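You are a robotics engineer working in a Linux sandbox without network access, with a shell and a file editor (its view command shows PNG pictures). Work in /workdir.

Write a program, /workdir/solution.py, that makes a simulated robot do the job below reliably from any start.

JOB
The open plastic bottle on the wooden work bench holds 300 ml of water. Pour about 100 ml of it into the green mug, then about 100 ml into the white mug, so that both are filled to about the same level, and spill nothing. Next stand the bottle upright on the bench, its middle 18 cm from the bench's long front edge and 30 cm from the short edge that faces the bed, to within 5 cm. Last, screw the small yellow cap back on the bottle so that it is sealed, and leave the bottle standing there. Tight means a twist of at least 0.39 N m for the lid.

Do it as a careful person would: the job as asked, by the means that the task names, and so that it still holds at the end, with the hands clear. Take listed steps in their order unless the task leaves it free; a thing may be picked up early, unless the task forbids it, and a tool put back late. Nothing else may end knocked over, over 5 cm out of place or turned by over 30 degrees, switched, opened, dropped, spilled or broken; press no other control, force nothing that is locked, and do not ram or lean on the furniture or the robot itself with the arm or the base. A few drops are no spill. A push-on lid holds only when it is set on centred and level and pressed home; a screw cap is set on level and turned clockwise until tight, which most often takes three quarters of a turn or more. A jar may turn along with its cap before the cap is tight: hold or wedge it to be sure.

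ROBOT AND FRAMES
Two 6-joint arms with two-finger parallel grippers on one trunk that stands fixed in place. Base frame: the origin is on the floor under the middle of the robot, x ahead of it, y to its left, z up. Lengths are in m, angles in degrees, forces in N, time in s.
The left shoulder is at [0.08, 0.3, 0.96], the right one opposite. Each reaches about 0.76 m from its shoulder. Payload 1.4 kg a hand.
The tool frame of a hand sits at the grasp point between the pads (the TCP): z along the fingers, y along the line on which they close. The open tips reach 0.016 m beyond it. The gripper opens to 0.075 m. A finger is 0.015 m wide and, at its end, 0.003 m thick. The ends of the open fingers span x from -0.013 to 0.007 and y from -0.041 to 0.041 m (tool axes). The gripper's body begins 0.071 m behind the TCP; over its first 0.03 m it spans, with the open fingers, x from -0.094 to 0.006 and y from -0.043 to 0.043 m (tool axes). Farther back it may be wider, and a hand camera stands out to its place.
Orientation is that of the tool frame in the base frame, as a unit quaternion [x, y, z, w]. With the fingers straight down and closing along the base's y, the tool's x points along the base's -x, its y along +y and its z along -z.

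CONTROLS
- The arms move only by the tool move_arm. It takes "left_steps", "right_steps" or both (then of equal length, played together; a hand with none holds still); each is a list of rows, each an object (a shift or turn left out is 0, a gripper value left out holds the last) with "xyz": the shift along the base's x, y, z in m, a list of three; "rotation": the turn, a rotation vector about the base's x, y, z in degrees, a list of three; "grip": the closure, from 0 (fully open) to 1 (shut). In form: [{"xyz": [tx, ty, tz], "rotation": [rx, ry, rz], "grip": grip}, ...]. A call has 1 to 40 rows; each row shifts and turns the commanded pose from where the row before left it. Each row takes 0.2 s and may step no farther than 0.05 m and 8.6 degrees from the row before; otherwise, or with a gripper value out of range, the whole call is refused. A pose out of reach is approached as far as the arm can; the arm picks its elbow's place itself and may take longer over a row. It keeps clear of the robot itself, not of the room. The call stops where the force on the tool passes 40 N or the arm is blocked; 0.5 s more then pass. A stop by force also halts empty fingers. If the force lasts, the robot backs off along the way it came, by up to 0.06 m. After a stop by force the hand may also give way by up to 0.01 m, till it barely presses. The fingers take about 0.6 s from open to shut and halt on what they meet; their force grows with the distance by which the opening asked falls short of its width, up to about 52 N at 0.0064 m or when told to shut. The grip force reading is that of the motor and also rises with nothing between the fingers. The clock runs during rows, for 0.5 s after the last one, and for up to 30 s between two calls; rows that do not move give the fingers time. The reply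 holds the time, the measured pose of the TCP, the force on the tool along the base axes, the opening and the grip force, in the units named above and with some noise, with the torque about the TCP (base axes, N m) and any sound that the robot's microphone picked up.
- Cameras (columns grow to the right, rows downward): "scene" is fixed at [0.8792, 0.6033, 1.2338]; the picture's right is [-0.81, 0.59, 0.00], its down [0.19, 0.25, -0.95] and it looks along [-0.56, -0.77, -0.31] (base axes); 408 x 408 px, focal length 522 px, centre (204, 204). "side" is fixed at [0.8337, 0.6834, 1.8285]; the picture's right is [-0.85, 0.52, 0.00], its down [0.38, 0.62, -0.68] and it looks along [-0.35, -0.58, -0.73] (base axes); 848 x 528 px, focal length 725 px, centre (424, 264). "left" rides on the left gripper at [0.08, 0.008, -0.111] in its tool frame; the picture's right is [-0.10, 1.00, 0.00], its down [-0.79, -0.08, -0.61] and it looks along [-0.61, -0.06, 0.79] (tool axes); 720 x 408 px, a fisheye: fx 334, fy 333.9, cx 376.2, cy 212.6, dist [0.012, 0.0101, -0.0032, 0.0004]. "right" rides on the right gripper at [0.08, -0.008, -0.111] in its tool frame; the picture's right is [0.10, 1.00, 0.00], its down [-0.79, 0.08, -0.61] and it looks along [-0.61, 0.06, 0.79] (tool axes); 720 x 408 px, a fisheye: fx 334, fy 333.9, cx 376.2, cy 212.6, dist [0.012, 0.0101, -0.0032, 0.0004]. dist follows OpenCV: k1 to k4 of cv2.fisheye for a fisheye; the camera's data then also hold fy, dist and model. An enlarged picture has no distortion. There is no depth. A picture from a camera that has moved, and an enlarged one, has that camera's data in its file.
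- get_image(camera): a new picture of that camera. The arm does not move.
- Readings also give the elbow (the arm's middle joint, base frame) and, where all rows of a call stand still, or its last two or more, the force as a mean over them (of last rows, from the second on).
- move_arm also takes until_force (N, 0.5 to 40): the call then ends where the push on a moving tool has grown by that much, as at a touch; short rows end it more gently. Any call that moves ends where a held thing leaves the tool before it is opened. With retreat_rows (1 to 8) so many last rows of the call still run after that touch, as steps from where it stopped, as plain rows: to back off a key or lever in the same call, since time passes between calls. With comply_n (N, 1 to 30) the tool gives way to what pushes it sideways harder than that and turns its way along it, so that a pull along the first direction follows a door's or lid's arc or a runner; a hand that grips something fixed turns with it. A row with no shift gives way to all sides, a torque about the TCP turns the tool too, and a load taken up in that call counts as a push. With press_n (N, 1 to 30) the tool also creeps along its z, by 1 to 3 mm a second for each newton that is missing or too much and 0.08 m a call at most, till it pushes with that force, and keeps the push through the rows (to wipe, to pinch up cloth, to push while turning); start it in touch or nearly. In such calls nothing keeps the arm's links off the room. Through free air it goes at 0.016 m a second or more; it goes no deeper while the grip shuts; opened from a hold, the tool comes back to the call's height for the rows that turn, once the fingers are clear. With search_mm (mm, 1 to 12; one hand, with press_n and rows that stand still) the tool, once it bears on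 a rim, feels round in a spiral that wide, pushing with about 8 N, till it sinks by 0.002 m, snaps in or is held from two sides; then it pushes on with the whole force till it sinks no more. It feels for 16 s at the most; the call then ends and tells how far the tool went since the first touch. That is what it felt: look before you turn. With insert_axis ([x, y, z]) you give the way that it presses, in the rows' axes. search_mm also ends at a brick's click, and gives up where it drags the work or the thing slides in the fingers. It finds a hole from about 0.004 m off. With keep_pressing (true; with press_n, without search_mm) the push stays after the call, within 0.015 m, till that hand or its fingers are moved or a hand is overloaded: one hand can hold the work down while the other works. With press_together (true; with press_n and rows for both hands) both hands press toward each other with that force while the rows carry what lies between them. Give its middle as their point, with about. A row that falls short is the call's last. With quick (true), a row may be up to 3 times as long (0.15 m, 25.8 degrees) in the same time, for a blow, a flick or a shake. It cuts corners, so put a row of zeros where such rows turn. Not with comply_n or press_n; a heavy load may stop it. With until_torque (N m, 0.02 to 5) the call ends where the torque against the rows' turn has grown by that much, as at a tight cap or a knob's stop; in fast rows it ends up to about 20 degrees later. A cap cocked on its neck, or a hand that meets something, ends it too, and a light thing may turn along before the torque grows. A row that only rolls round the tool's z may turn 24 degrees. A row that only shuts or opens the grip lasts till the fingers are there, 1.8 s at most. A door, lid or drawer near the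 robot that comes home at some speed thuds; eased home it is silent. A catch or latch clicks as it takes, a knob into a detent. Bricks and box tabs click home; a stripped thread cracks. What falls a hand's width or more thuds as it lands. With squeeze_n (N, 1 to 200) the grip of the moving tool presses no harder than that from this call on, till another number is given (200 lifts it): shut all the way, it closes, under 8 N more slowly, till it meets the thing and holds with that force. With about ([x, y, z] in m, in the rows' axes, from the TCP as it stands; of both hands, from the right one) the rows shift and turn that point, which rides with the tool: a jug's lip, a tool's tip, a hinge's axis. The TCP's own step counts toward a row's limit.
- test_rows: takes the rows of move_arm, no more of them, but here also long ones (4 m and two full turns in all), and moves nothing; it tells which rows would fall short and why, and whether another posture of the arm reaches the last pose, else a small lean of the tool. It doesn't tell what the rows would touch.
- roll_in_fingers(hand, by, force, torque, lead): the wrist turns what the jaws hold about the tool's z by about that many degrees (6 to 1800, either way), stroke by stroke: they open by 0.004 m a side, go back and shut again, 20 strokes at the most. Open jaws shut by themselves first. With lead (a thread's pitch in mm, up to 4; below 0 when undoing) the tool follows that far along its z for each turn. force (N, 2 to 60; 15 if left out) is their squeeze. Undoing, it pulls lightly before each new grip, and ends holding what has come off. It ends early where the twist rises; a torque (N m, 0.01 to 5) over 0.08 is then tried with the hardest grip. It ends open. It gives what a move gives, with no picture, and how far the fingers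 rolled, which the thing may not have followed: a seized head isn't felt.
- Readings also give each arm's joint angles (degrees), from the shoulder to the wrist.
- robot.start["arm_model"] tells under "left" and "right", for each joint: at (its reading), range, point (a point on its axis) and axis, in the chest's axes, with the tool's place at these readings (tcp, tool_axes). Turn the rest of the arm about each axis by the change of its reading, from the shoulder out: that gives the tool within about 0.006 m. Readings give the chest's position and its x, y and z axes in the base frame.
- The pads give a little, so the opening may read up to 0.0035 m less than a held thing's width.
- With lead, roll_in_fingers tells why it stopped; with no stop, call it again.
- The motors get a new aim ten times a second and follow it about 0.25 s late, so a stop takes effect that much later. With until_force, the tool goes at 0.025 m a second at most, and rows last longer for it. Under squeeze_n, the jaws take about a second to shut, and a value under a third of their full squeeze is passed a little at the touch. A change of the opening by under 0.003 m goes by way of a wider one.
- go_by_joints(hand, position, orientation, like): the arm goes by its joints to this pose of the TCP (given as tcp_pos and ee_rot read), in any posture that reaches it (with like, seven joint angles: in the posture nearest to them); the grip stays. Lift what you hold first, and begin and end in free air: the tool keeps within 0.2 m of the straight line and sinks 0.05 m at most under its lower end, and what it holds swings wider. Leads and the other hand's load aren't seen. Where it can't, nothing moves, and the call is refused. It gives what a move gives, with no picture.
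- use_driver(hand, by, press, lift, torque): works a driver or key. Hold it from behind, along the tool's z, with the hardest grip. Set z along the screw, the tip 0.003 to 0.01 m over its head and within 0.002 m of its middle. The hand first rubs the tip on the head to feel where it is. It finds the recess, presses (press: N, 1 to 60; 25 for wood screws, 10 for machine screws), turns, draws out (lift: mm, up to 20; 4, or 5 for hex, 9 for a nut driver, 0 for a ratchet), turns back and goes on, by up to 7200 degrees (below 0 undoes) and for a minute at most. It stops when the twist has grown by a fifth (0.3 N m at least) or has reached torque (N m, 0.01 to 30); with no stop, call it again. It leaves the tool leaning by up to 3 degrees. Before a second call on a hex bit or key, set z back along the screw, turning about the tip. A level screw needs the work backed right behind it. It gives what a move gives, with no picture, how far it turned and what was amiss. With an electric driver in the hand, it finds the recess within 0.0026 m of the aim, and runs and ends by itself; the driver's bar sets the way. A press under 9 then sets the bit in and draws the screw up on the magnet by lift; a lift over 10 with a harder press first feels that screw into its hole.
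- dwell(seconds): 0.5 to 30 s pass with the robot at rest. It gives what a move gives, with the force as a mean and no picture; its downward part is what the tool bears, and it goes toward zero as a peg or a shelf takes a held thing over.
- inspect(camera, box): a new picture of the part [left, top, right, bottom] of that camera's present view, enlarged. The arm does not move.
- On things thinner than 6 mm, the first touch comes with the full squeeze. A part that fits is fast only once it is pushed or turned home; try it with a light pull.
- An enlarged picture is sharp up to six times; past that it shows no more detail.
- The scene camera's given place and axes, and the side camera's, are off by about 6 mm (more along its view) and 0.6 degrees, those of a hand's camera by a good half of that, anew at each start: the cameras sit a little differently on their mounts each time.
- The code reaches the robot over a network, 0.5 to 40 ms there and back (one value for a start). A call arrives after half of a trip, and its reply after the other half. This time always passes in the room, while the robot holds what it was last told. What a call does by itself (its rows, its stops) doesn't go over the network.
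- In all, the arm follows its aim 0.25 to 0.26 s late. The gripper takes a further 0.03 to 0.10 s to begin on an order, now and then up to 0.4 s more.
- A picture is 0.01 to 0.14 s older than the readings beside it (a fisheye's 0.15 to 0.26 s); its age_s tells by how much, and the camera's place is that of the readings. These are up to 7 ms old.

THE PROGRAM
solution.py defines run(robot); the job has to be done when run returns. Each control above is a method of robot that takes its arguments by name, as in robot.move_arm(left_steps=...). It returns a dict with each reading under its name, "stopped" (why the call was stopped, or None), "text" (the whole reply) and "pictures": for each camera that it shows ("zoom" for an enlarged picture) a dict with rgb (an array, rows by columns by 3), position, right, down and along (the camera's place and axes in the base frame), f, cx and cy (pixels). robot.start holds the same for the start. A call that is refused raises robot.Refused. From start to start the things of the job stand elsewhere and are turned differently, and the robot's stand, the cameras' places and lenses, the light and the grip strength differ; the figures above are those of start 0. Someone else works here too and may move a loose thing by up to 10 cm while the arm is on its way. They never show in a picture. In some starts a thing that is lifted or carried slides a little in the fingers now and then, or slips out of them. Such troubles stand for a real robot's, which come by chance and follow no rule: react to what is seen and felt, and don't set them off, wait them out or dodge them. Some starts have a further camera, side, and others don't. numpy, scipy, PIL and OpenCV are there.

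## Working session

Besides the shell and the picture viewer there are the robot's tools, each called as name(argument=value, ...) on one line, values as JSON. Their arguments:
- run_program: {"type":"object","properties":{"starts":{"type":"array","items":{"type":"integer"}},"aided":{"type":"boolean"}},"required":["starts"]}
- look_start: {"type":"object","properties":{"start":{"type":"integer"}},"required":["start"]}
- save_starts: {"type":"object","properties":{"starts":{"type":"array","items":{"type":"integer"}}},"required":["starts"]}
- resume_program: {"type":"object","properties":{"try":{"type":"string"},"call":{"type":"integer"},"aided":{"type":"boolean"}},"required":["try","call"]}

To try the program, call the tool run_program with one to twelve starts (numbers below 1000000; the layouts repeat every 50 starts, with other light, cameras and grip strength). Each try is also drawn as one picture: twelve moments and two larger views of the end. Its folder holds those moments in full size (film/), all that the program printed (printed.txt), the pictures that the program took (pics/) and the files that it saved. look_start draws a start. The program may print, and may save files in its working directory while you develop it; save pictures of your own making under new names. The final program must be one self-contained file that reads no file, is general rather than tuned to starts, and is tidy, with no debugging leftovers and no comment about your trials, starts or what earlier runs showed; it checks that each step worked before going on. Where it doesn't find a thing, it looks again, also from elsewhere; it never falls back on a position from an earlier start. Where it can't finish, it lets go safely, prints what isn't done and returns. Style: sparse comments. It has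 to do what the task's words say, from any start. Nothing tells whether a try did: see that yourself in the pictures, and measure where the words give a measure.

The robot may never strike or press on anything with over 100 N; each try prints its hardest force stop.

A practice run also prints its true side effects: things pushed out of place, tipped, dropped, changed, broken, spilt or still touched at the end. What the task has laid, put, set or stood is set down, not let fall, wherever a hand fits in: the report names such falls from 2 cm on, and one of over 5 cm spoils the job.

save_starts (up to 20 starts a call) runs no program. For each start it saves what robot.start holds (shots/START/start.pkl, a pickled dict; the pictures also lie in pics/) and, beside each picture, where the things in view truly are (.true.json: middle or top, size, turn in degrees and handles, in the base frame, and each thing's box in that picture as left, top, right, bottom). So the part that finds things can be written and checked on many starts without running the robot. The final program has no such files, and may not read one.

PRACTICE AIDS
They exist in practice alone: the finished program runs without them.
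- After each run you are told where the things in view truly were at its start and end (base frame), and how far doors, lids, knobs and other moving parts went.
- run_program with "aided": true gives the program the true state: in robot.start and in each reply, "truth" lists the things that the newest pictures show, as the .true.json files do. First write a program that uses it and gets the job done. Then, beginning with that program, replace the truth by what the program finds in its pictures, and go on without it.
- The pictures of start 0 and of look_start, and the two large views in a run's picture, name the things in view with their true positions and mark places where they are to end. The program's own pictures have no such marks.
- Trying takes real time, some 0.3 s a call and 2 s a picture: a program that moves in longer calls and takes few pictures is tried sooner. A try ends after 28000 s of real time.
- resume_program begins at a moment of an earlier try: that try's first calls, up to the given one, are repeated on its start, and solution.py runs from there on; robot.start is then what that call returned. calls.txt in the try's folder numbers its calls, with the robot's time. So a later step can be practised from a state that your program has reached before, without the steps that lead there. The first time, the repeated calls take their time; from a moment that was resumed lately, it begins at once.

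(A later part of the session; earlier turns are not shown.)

```bash
cd /workdir && cat build.sh && wc -l src/*.py && cat src/task.py
```

```text
#!/bin/bash
cd /workdir; cat src/kin.py src/arm.py src/pic.py src/find.py src/plan.py src/ways.py $(ls src/see.py src/task.py 2>/dev/null) src/devlog.py "$@" > solution.py; python3 -m py_compile solution.py
   100 src/arm.py
    54 src/devlog.py
   339 src/find.py
   133 src/kin.py
   175 src/pic.py
   307 src/plan.py
    85 src/see.py
   637 src/task.py
   269 src/ways.py
  2099 total


# Joint angles from which each hand camera looks over the bench and at the room's straight edges.
SURVEY = {
    "left": [[-12, -26, 7, 82, 24, 24], [-75, -30, 6, 77, 48, 73], [-63, -72, 55, 38, 44, 110],
             [-24, -3, 17, 36, 36, 111], [29, 25, -42, 79, -31, 111], [40, -32, 21, 64, -21, 82],
             [40, -57, 48, 49, -59, -103], [-19, -10, 8, 69, -35, -18]],
    "right": [[59, -17, 9, 79, -34, 5], [51, -18, 22, 43, -57, -97], [97, -51, 30, 80, -71, -73],
              [-5, -57, 35, 60, -4, -75], [-16, 29, -42, 74, 18, -98], [-40, -1, 3, 63, 33, -102],
              [-12, -31, 21, 80, 41, -33], [-6, 4, 2, 81, 48, 37]]}
PORTION = 100.0
# The full bottle begins to run at about this tilt in degrees, and gives so many ml for each further one, with a lag.
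FIRST_DROP, ML_PER_DEGREE, RUN_OFF_TIME = 82.7, 19.4, 4.1
SCREWING_DIP = math.radians(42)
CAP_OPENING, CAP_SEAT = 0.05, 0.203
FIRM, TIGHT = 0.53, 0.68


class Job:
    """What the robot knows and holds, how it keeps that up to date, and how it handles the bottle."""

    def __init__(self, robot):
        self.body = Body(robot)
        self.scene, self.planner = self.body.scene, Planner(self.body)
        self.arms = list(self.body.arms.values())
        self.survey_pictures = []
        self.poured = dict.fromkeys(MUGS, 0.0)
        self.alarms = {name: [] for name in THINGS}
        self.carrier = self.hold = self.first_hold = None
        self.closing = Closing(self)

    @property
    def free_arms(self):
        return [arm for arm in self.arms if arm not in (self.carrier, self.closing.holder, self.closing.capper)]

    def survey(self):
        """Look round, calibrate the arms and find the bench and the things; a repeat adds other views."""
        body, scene, pictures = self.body, self.scene, self.survey_pictures
        if not pictures:
            body.follow({arm: body.trace(arm, straight(arm.tool, raised(arm.tool, 0.1))) + [HOME] for arm in self.arms})
        share = 0.8 ** (len(pictures) // 18)
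        for postures in [*zip(*[np.radians(SURVEY[arm.side]) for arm in self.arms]), (HOME, HOME)]:
            body.follow({arm: [HOME + share * (q - HOME)] for arm, q in zip(self.arms, postures)})
            pictures += [body.picture(arm) for arm in self.arms]
        scene.edges, scene.place = None, {}
        scene.learn_wood(pictures)
        scene.find_yaw(pictures)
        scene.calibrate(pictures, np.geomspace(0.06, 0.003, 12))
        scene.find_edges(pictures)
        if scene.edges is None:
            raise Trouble("the bench's edges do not show")
        for name in THINGS:
            xy, score = scene.search(name, pictures)
            say(name, xy, score)  #DEV
            if score < 0.35:
                raise Trouble(f"the {name} does not show")
            scene.place[name] = xy
        scene.calibrate(pictures, np.array([12, 12, 8, 8, 5, 5, 2, 2, 2]) / 1000)
        for name in MUGS:
            scene.find_handle(name, pictures)
        say("survey", *scene.place.values(), scene.goal)  #DEV
        pictures.clear()

    def review(self, pictures, anywhere):
        """Bring the things' places up to date; return the names of those seen and of those that have moved."""
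        seen, moved_things = [], []
        for name, known in list(self.scene.place.items()):
            xy = self.scene.locate(name, pictures, anywhere)
            if xy is not None:
                seen.append(name)
                if np.linalg.norm(xy - known) > 0.009:
                    self.scene.place[name] = xy
                    self.scene.handle.pop(name, None)
                    moved_things.append(name)
        say("  review", len(self.body.robot.log), len(pictures), *[self.scene.scores[n] if n in self.scene.place else "-" for n in THINGS])  #DEV
        return seen, moved_things

    def look_again(self, *needed):
        """Look at the bench from more and more places, until the needed things show."""
        body, scene = self.body, self.scene
        pictures, doubtful = [], []
        for attempt in range(5):
            for arm in self.free_arms:
                body.go(arm, self.planner.fresh_view(arm, scene.place[doubtful[0]], pictures) if doubtful else HOME)
                pictures.append(body.picture(arm))
            seen, moved_things = self.review(pictures, attempt > 1)
            doubtful = [name for name in needed if name not in seen] + moved_things
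            doubtful += [name for name in MUGS if name not in scene.handle and not attempt]
            if not doubtful:
                break
        scene.glimpsed.clear()
        for arm in self.free_arms:
            body.go_home(arm)
        for name in seen:
            if name in needed or name in set(MUGS) - set(scene.handle):
                scene.place[name] = scene.measure(name, scene.place[name], pictures)[0]
                if name in MUGS:
                    scene.find_handle(name, pictures)
        for name in set(needed) - set(seen):
            raise Missing(name)

    def watch(self):
        """Make sure that what is held is still in the hand and that nothing has been moved."""
        if self.carrier:
            self.check_hold()
        self.closing.check_cap_held()
        pictures = [self.body.picture(arm) for arm in self.free_arms]
        for name, known in self.scene.place.items() if pictures else []:
            xy = None if name == "bottle" and self.closing.holder else self.scene.locate(name, pictures)
            if xy is not None and np.linalg.norm([known, *self.alarms[name]] - xy, axis=1).min() > 0.018:
                say("  alarm", name, xy, self.scene.scores[name])  #DEV
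                self.alarms[name].append(xy)
                self.scene.glimpsed[name] = xy
                raise Missing(name)

    def travel(self, arm, path, speed=1.0):
        """Follow a path, near the things in short legs with a look after each."""
        if path is None:
            raise Trouble(f"the {arm.side} arm has no clear way")
        while len(path) > 1:
            centres, radii = arm_balls(arm, path[0])
            gap = min((gap - radii).min() for gap in self.body.gaps_to_things(centres).values())
            covered = [np.linalg.norm(arm.tool_at(q)[:3, 3] - arm.tool_at(path[0])[:3, 3]) for q in path]
            end = next((k for k, length in enumerate(covered[:-2]) if length > max(0.055, gap - 0.05)), len(path) - 1)
            self.body.move(arm, path[1:end + 1], speed)
            path = path[end:]
            self.watch()

    def grip_bottle(self, arm, grip):
        body, bottle = self.body, standing(self.scene.place["bottle"])
        body.set_grip(arm, 0.075)
        self.travel(arm, body.route(arm, arm.joints_for(backed_off(grip, 0.085, 0.02))))
        for distance, within in ((0.045, 0.004), (0.0, 0.002)):
            seen = sight("label", bottle, body.steady_close_up(arm, apply(bottle, 0.085 * UP), 0.058), 0.7)
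            if seen is None:
                raise Missing("bottle")
            grip = standing(seen[:2, 3]) @ inverse(bottle) @ grip
            bottle, self.scene.place["bottle"] = standing(seen[:2, 3]), seen[:2, 3]
            body.line(arm, backed_off(grip, distance), 0.3, within)
        body.set_grip(arm, 0, squeeze_n=38)
        say("grip", arm.side, arm.opening, arm.squeeze, truth(body, "water bottle"))  #DEV
        if not 0.048 < arm.opening < 0.068:
            raise Missing("bottle")

    def let_go(self, arm):
        """Open a hand at the bottle and take it away, backward if there is room, else upward."""
        body = self.body
        body.relax(arm)
        body.set_grip(arm, 0.075)
        start, exits = arm.tool, []
        for rank, steps in enumerate([[(0.045, 0), (0.085, 0.02)], [(0.03, 0.05), (0.07, 0.08)], [(0.03, 0.16)], [(0, 0.16)]]):
            path = body.trace(arm, straight(start, *[backed_off(start, *step) for step in steps]))
            if path:
                exits.append((min(0.004, *[body.clearance(arm, q, ["bottle"]) for q in path]) - 0.001 * rank, path))
        body.move(arm, first(best_first(exits), f"the {arm.side} hand has no way off the bottle"), 0.4)

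    def take_bottle(self, arm):
        """Get the bottle into this hand, by way of the bench if the other one has it or alone reaches it."""
        other = self.body.other(arm)
        if self.carrier is arm:
            return
        if not self.carrier and not self.planner.bottle_grips(arm, self.scene.place["bottle"], CARRYING):
            self.pick_up_bottle(other)
        if self.carrier:
            near = ((other.tool @ self.hold)[:2, 3] + 2 * self.scene.goal) / 3
            self.stand_bottle(self.planner.resting_place(near, [(each, self.hold_for(each)) for each in self.arms]))
        self.pick_up_bottle(arm)

    def hold_for(self, arm):
        return squared_up(self.hold) if arm is self.carrier else CARRYING[0]

    def pick_up_bottle(self, arm):
        body, place = self.body, self.scene.place
        self.grip_bottle(arm, first(self.planner.bottle_grips(arm, place["bottle"], CARRYING), "the bottle is out of reach"))
        self.carrier, self.hold = arm, inverse(arm.tool) @ turned(standing(place.pop("bottle")), yaw_of(arm.tool))
        self.hold[1, 3] -= apply(self.hold, GRIP_HEIGHT * UP)[1]
        self.first_hold = self.hold
        self.check_hold()
        self.first_hold = self.hold
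        self.weigh_in()
        body.line(arm, raised(arm.tool, 0.02), 0.3, 0.008)
        self.check_hold()

    def weigh_in(self):
        self.carrier.held = bottle_balls(self.hold)
        self.carrier.load = (0.32 - sum(self.poured.values()) / 1000, apply(self.hold, 0.065 * UP))

    def check_hold(self):
        """Follow the bottle in the fingers; a small slide is made up for, a large one needs a new grip."""
        arm = self.carrier
        picture = self.body.close_up(arm, apply(arm.tool @ self.first_hold, 0.075 * UP), 0.058)
        hold = held_bottle(self.hold, picture) if arm.opening > 0.045 else None
        if hold is None:
            raise Slipped("the bottle does not show in the fingers")
        if np.linalg.norm(apply(hold - self.hold, [0 * UP, BOTTLE_HEIGHT * UP]), axis=1).max() > 0.003:
            self.hold = hold
            self.weigh_in()
        slide = np.linalg.norm(apply(hold - self.first_hold, GRIP_HEIGHT * UP))
        say("  hold", len(self.body.robot.log), *picture.fit, self.hold is hold, slide, math.degrees(math.acos(min(1, hold[:3, 2] @ self.first_hold[:3, 2]))), arm.opening, apply(arm.tool @ hold, 0.1065 * UP), np.degrees(np.arccos((arm.tool @ hold)[2, 2])), truth(self.body, "water bottle"))  #DEV
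        if slide > 0.012 or hold[:3, 2] @ self.first_hold[:3, 2] < math.cos(0.12):
            raise Slipped("the bottle has slipped in the fingers")

    def way_down(self, xy):
        grips = self.planner.bottle_grips(self.carrier, xy, [squared_up(self.hold)])
        return self.planner.carry(self.carrier, [raised(grip, 0.02) for grip in grips[:4]])

    def stand_bottle(self, xy):
        self.travel(self.carrier, self.way_down(xy), 0.6)
        self.put_down()

    def rescue_bottle(self):
        """Stand a bottle that is not held as it should be at the nearest place where it can be gripped anew."""
        arm = self.carrier
        bottle = arm.tool @ self.hold
        on_bench = bottle[2, 3] < BENCH_Z + 0.005 and bottle[2, 2] > math.cos(0.09) and self.planner.over_bench(bottle[:2, 3])
        if arm.opening < 0.015 or on_bench:
            self.put_down(upright=False)
            return
        xy = self.planner.resting_place(bottle[:2, 3], [(arm, squared_up(self.hold))])
        if bottle[2, 3] > BENCH_Z + 0.03 or np.linalg.norm(xy - bottle[:2, 3]) > 0.01:
            self.body.move(arm, self.way_down(xy), 0.5)
            with suppress(Slipped):
                self.check_hold()
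        self.put_down()

    def put_down(self, upright=True):
        """Lower the bottle until the bench bears it, and leave it there."""
        body, arm = self.body, self.carrier
        hold, grip = squared_up(self.hold), arm.tool
        with suppress(Blocked):
            if upright:
                grip = turned(standing(apply(arm.tool @ hold, GRIP_HEIGHT * UP)), yaw_of(arm.tool)) @ inverse(hold)
                body.line(arm, raised(grip, 0.006), 0.2, 0.003)
            for sink in np.arange(0.001, 0.03, 0.005):
                height = arm.tool[2, 3]
                arm.load = (arm.load[0] * 0.4 * upright, arm.load[1])
                body.move(arm, body.trace(arm, [raised(grip, -sink)]), 0.1)
                say("  down", sink, arm.tool[2, 3] - grip[2, 3], truth(body, "water bottle"))  #DEV
                if arm.opening < 0.015 or arm.tool[2, 3] > max(height - 0.0015, grip[2, 3] - sink + 0.003):
                    break
        self.scene.place["bottle"] = (arm.tool @ hold)[:2, 3]
        self.carrier, arm.load, arm.held = None, NO_LOAD, NOTHING
        self.let_go(arm)
        self.look_again("bottle")
        say("stood", self.scene.place["bottle"], truth(body, "water bottle"))  #DEV

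    def fill(self, name):
        planner, body = self.planner, self.body
        portion = np.mean([PORTION] + [volume for mug, volume in self.poured.items() if mug != name and volume])
        if self.poured[name] > portion - 8:
            return
        ways = [(merit + 0.08 * (arm is (self.carrier or body.arms["right"])), way) for arm in self.arms
                for merit, way in planner.pourings(arm, name, self.hold_for(arm))]
        arm = first(best_first(ways), f"there is no way to pour into the {name}")[0]
        self.take_bottle(arm)
        for _, way, view in best_first(planner.pourings(arm, name, self.hold_for(arm))):
            path = planner.carry(arm, [way.bottle(0) @ inverse(self.hold_for(arm))])
            if path:
                say("fill", name, arm.side, np.degrees([way.azimuth, way.spin]))  #DEV
                self.travel(arm, path, 0.6)
                body.go(body.other(arm), view)
                body.robot.checkpoint("pour", (self, name, way, portion))  #DEV
                Pour(self, name, way).run(portion)
                body.go_home(body.other(arm))
                return
        raise Slipped(f"this grip gives no way to pour into the {name}")

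    def place_bottle(self):
        """Stand the bottle at its place, unless it is there already."""
        scene = self.scene
        if self.carrier or np.linalg.norm(scene.place["bottle"] - scene.goal) > 0.043:
            xy = self.planner.final_place(scene.goal)
            arms = [(arm is self.carrier, arm) for arm in self.arms if self.planner.bottle_grips(arm, xy, [self.hold_for(arm)])]
< truncated lines 287-355 >
....close_up(self.watcher, apply(self.mug, 0.065 * UP), 0.072)
        self.mug = sight(self.name, self.mug, picture, 1.0)
        if self.mug is None or np.linalg.norm(self.mug[:2, 3] - self.way.mug) > 0.012:
            raise Missing(self.name)
        return picture, self.mug, bottle_balls(self.arm.tool @ self.job.hold)

    @property
    def brink(self):
        """The tilt at which what is left in the bottle begins to run."""
        return self.first_drop + sum(self.job.poured.values()) / ML_PER_DEGREE

    @property
    def flow(self):
        return max(self.tilt - self.brink, 0) * ML_PER_DEGREE / RUN_OFF_TIME

    def reckon(self, seconds):
        """Add what should have run in that time and correct it by the waterline; tell whether that showed."""
        poured = self.job.poured
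        poured[self.name] += self.flow * seconds
        seen = self.gauge.read(*self.look(), poured[self.name])
        say("  level", len(self.body.robot.log), self.body.reply["time"], self.tilt, math.degrees(math.acos((self.arm.tool @ self.job.hold)[2, 2])), seen, poured[self.name], self.first_drop, *self.gauge.steps, getattr(self, "miss", 0), truth(self.body, "water bottle"))  #DEV
        if seen is not None:
            self.first_drop -= (seen - poured[self.name]) / 60
            poured[self.name] += (seen - poured[self.name]) / 2
        self.job.weigh_in()
        return seen is not None

    def trickle(self, portion):
        """Tip on slowly until the water that is under way makes up the portion, then stop the flow."""
        job = self.job
        self.tip(self.brink - 1.2, 0.12)
        for count in range(80):
            before, missing = self.body.reply["time"], portion - job.poured[self.name]
            if missing < self.flow or self.first_drop > FIRST_DROP + 4:
                break
            if count % 4 == 3 and missing > 25:
                job.check_hold()
            self.tip(self.tilt + np.clip((missing - 3 * self.flow) / 90, 0.13, 0.5), 0.3)
            self.reckon(self.body.reply["time"] - before)
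        job.poured[self.name] += 0.6 * self.flow
        self.tip(self.tilt - 9, 0.8, 0.007)
        self.body.wait(1.0)

    def run(self, portion):
        job = self.job
        try:
            for tilt in (55, 73, self.brink - 5.4):
                self.look()
                self.tip(tilt, 0.5 if tilt < 75 else 0.2)
                job.check_hold()
            self.gauge = Gauge(*self.look(), job.poured[self.name])
            for _ in range(3):
                self.trickle(portion)
                source = "its waterline" if any([self.reckon(0), self.reckon(0)]) else "the bottle's tilt"
                if job.poured[self.name] > portion - 8:
                    print(f"The {self.name} holds about {job.poured[self.name]:.0f} ml, going by {source}.")
                    return
            raise Trouble(f"the {self.name} is still short of water")
        finally:
            self.tip(0, 0.5)


class Closing:
    """One hand holds the standing bottle, while the other fetches the cap, seats it and screws it tight."""

    def __init__(self, job):
        self.job, self.body, self.scene, self.planner = job, job.body, job.scene, job.planner
        self.holder = self.capper = None
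        self.cap_hold = self.taken_from = self.cap_on = None
        self.tight = False

    def run(self):
        self.job.place_bottle()
        if self.cap_on is None:
            self.fetch_cap()
            self.body.robot.checkpoint("seat", self.job)  #DEV
            self.seat_cap()
            if len(self.stroke()) < 9:
                self.back_off()
                self.job.look_again("bottle")
        if not self.tight:
            if not self.capper:
                self.return_to_cap()
            self.screw_cap()
            self.back_off()
        self.job.look_again("bottle")
        self.job.place_bottle()

    def pull_cap(self):
        """Draw a cap that lies too far off to be gripped nearer."""
        body = self.body
        arm, start, end = first(self.planner.cap_pulls(), "the cap is out of reach")
        body.set_grip(arm, 0, squeeze_n=10)
        self.job.travel(arm, body.route(arm, arm.joints_for(raised(start, 0.04))))
        body.descend(arm, start)
        say("pull", len(body.robot.log), truth(body, "lid"))  #DEV
        with body.pressing(arm, 3.5):
            body.move(arm, body.trace(arm, straight(start, end)), 0.1)
        body.line(arm, raised(arm.tool, 0.04), 0.2, 0.01)
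        say("pulled", truth(body, "lid"))  #DEV
        body.go_home(arm)
        body.set_grip(arm, 0.075)
        self.job.look_again("cap")

    def hold_bottle(self, arm, grip):
        self.job.grip_bottle(arm, grip)
        self.holder = arm

    def fetch_cap(self):
        body = self.body
        for _ in range(3):
            if not any(self.planner.cap_grips(arm) for arm in self.job.arms):
                self.pull_cap()
        arm, (grip, *_), holding = first(self.planner.capping(self.scene.place["bottle"]), "the cap is out of reach")
        self.hold_bottle(body.other(arm), holding)
        body.set_grip(arm, 0.055)
        self.job.travel(arm, body.route(arm, arm.joints_for(backed_off(grip, 0.01, 0.05))))
        cap = standing(self.scene.place["cap"])
        cap = sight("cap", cap, body.steady_close_up(arm, apply(cap, 0.006 * UP), 0.04), 0.5)
        if cap is None:
            raise Missing("cap")
        grips = [cap_grip(cap[:3, 3], yaw_of(grip), dip) for dip in np.linspace(dip_of(grip), math.radians(35), 6)]
        grip = next((grip for grip in grips if is_bent(arm.joints_for(raised(grip, -0.008)))), grips[-1])
        body.descend(arm, raised(grip, -0.001))
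        say("descend", pose_difference(arm.tool, grip) * [57, 57, 57, 1000, 1000, 1000], np.degrees(arm.q))  #DEV
        body.set_grip(arm, 0, squeeze_n=45)
        self.capper, self.taken_from = arm, grip
        self.cap_hold = inverse(arm.tool) @ turned(cap, yaw_of(grip))
        self.cap_hold[1, 3] = 0
        say("cap", arm.side, arm.opening, self.cap_hold[:3, 3], math.degrees(dip_of(grip)), truth(body, "lid"))  #DEV
        del self.scene.place["cap"]
        arm.held = np.array([[*apply(self.cap_hold, 0.006 * UP), CAP_RADIUS]])
        body.line(arm, backed_off(grip, 0.005, 0.03), 0.3, 0.01)
        self.check_cap_held()

    def check_cap_held(self):
        arm = self.capper
        if self.cap_hold is not None and not 0.026 < arm.opening < 0.035:
            self.scene.place["cap"] = arm.tool[:2, 3]
            self.capper, self.cap_hold, arm.held = None, None, NOTHING
            raise Missing("cap")

    def lay_cap_down(self):
        body, arm = self.body, self.capper
        if self.cap_hold is not None:
            body.go(arm, arm.joints_for(backed_off(self.taken_from, 0.01, 0.05)))
            body.descend(arm, raised(self.taken_from, -0.003))
            body.set_grip(arm, 0.055)
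            self.scene.place["cap"] = (arm.tool @ self.cap_hold)[:2, 3]
            self.cap_hold, arm.held = None, NOTHING

    def neck_picture(self, bottle):
        return self.body.steady_close_up(self.capper, apply(bottle, 0.209 * UP), 0.034)

    def follow_cap(self, picture):
        """Note where the cap is held, if the picture shows that it has slid up or down."""
        cap = self.capper.tool @ self.cap_hold
        seen = sight("cap", cap, picture, 0.0) if picture.shows(picture.project(apply(cap, CAP_HEIGHT * UP))) else None
        if seen is not None and abs(seen[2, 3] - cap[2, 3]) > 0.003:
            self.cap_hold = inverse(self.capper.tool) @ raised(cap, seen[2, 3] - cap[2, 3])

    def seat_cap(self):
        """Press the cap lightly on the neck and circle, so that it finds its way over the rim."""
        body, arm, xy = self.body, self.capper, self.scene.place["bottle"]
        yaws = self.planner.stroke(arm, xy, dip_of(inverse(self.cap_hold)), self.holder.joints)
        yaw = first(yaws[len(yaws) // 2:], "there is no room at the bottle's neck")
        bottle = standing(xy)

        def over_neck(ahead, aside, height):
            return turned(bottle, yaw) @ pose(np.eye(3), [ahead, aside, BOTTLE_HEIGHT + height]) @ inverse(self.cap_hold)

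        body.go(arm, arm.joints_for(over_neck(0, 0, 0.035)))
        for ahead in (0.0, 0.003, -0.003, 0.0):
            for height, within in ((0.012, 0.004), (0.003, 0.0012)):
                self.check_cap_held()
                picture = self.neck_picture(bottle)
                self.follow_cap(picture)
                bottle = sight("ring", bottle, picture, 0.8)
                if bottle is None:
                    raise Trouble("the bottle's neck does not show")
                body.line(arm, over_neck(ahead, 0, height), 0.15, within)
            say("hover", (arm.tool @ self.cap_hold)[:3, 3], truth(body, "lid"), truth(body, "water bottle"))  #DEV
            share = np.linspace(0, 1, 40)
            spiral = circle_points(0.01 * np.minimum(share / 0.85, (1 - share) / 0.15), -0.002, 34 * share)
            with body.pressing(arm, 2.5):
                body.move(arm, body.trace(arm, [over_neck(ahead, 0, -0.002)]), 0.1)
                say("press", (arm.tool @ self.cap_hold)[:3, 3], truth(body, "lid"), truth(body, "water bottle"))  #DEV
                body.play(arm, [over_neck(*point) for point in spiral + [ahead, 0, 0]])
                self.check_cap_held()
                picture, cap = self.neck_picture(bottle), arm.tool @ self.cap_hold
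            ring = sight("ring", bottle, picture, 0.0)
            ring = bottle if ring is None else ring
            say("seat", ahead, ring[2, 3] + BOTTLE_HEIGHT - cap[2, 3], cap[:3, 3], truth(body, "lid"), truth(body, "water bottle"))  #DEV
            if cap[2, 3] < ring[2, 3] + BOTTLE_HEIGHT - 0.0045:
                self.cap_on, self.cap_hold, arm.held = np.r_[(ring + cap)[:2, 3] / 2, ring[2, 3] + CAP_SEAT], None, NOTHING
                return
            body.line(arm, over_neck(0, 0, 0.02), 0.15, 0.01)
        raise Trouble("the cap does not go onto the neck")

    def return_to_cap(self):
        """Take hold again of a bottle on which the cap sits already."""
        body, xy = self.body, self.scene.place["bottle"]
        ways = [(len(yaws), (arm, grip, yaws[0])) for arm in self.job.arms
                for grip, yaws in self.planner.holding_grips(body.other(arm), xy, SCREWING_DIP)]
        arm, grip, yaw = first(best_first(ways), "there is no room to turn the cap")
        self.hold_bottle(body.other(arm), grip)
        self.capper, self.cap_on[:2] = arm, self.scene.place["bottle"]
        body.go(arm, arm.joints_for(raised(cap_grip(self.cap_on, yaw, SCREWING_DIP), 0.04)))

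    def stroke(self):
        return self.planner.stroke(self.capper, self.cap_on[:2], SCREWING_DIP, self.holder.joints)

    def twist(self):
        """The torque on the cap, as the mean of what the two wrists read about the bottle's axis."""
        about = [arm.torque[2] + np.cross(arm.tool[:3, 3] - self.cap_on, arm.force)[2] for arm in (self.capper, self.holder)]
        self.about = np.array(about)  #DEV
        return (about[0] - about[1]) / 2

    def grip_cap_on_neck(self, yaw):
        body, arm = self.body, self.capper
        body.relax(arm)
        body.set_grip(arm, CAP_OPENING)
        swing = np.linspace([yaw_of(arm.tool), dip_of(arm.tool)], [yaw, SCREWING_DIP], 12)
        body.move(arm, body.trace(arm, [cap_grip(self.cap_on, *angles) for angles in swing]), 0.7)
        bottle = pose(np.eye(3), self.cap_on - CAP_SEAT * UP)
        picture = self.neck_picture(bottle)
        bottle = sight("capped neck", bottle, picture, 0.15)
        if bottle is not None:
            self.cap_on = apply(bottle, CAP_SEAT * UP)
        body.settle(arm, cap_grip(self.cap_on, yaw, SCREWING_DIP), 0.0015)
        body.set_grip(arm, 0, squeeze_n=80)
        say("  regrip", self.cap_on, arm.opening, arm.squeeze, truth(body, "lid"))  #DEV
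        if not 0.0275 < arm.opening < 0.035:
            if sight("cap", pose(np.eye(3), self.cap_on), picture, 0.0) is None:
                self.scene.place["cap"], self.cap_on = self.cap_on[:2], None
                raise Missing("cap")
            raise Trouble("the fingers have missed the cap")

    def screw_cap(self):
        """Turn the cap clockwise stroke by stroke, in smaller steps once it resists."""
        body, arm, yaws = self.body, self.capper, self.stroke()
        if len(yaws) < 4:
            raise Trouble("there is no room to turn the cap")
        spare = max(len(yaws) - 15, 0) // 2
        begin, end, firm_steps = yaws[spare], yaws[-1 - spare], 0
        for stroke in range(math.ceil(math.radians(720) / (begin - end))):
            self.grip_cap_on_neck(begin)
            yaw = begin
            while yaw > end + 0.01:
                yaw = max(yaw - (0.2 if self.twist() < 0.22 and yaw < begin else 0.05), end)
                body.move(arm, body.trace(arm, [cap_grip(self.cap_on - 0.003 * UP, yaw, SCREWING_DIP)]), 0.8)
                say("  turn", stroke, round(math.degrees(begin - yaw)), self.twist(), self.about, arm.opening, truth(body, "lid"), truth(body, "water bottle"))  #DEV
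                firm_steps += self.twist() > FIRM
                if self.twist() > TIGHT or firm_steps > 7:
                    print(f"The cap is tight, at a twist of about {self.twist():.2f} N m.")
                    self.tight = True
                    return
        raise Trouble("the cap does not get tight")

    def back_off(self):
        """Free both hands; a cap that is still held goes back to where it was."""
        with suppress(Missing):
            self.check_cap_held()
        self.lay_cap_down()
        if self.capper:
            arm = self.capper
            self.body.relax(arm)
            self.body.set_grip(arm, CAP_OPENING)
            self.capper = None
            self.body.line(arm, backed_off(arm.tool, 0.01, 0.04), 0.3, 0.01)
            self.body.go_home(arm)
        if self.holder:
            arm, self.holder = self.holder, None
            self.job.let_go(arm)


def run(robot):
    robot = Logged(robot)  #DEV
    job = Job(robot)
    steps = [("find the things", job.survey),
             ("pour into the green mug", job.fill, "green mug"),
             ("pour into the white mug", job.fill, "white mug"),
             ("stand the bottle at its place", job.place_bottle),
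             ("screw the cap on", job.closing.run)]
    steps = [s for k, s in enumerate(steps) if k not in SKIP]  #DEV
    try:
        while steps:
            job.persist(*steps[0][1:])
            steps.pop(0)
            robot.checkpoint(f"step{5 - len(SKIP) - len(steps)}", job)  #DEV
        print(f"The bottle stands {100 * np.linalg.norm(job.scene.place['bottle'] - job.scene.goal):.1f} cm from its place.")
    except Trouble as error:
        print(f"Giving up: {error}. Not done: {', '.join(step[0] for step in steps)}.")
        job.give_up()
    finally:  #DEV
        robot.save()  #DEV
```

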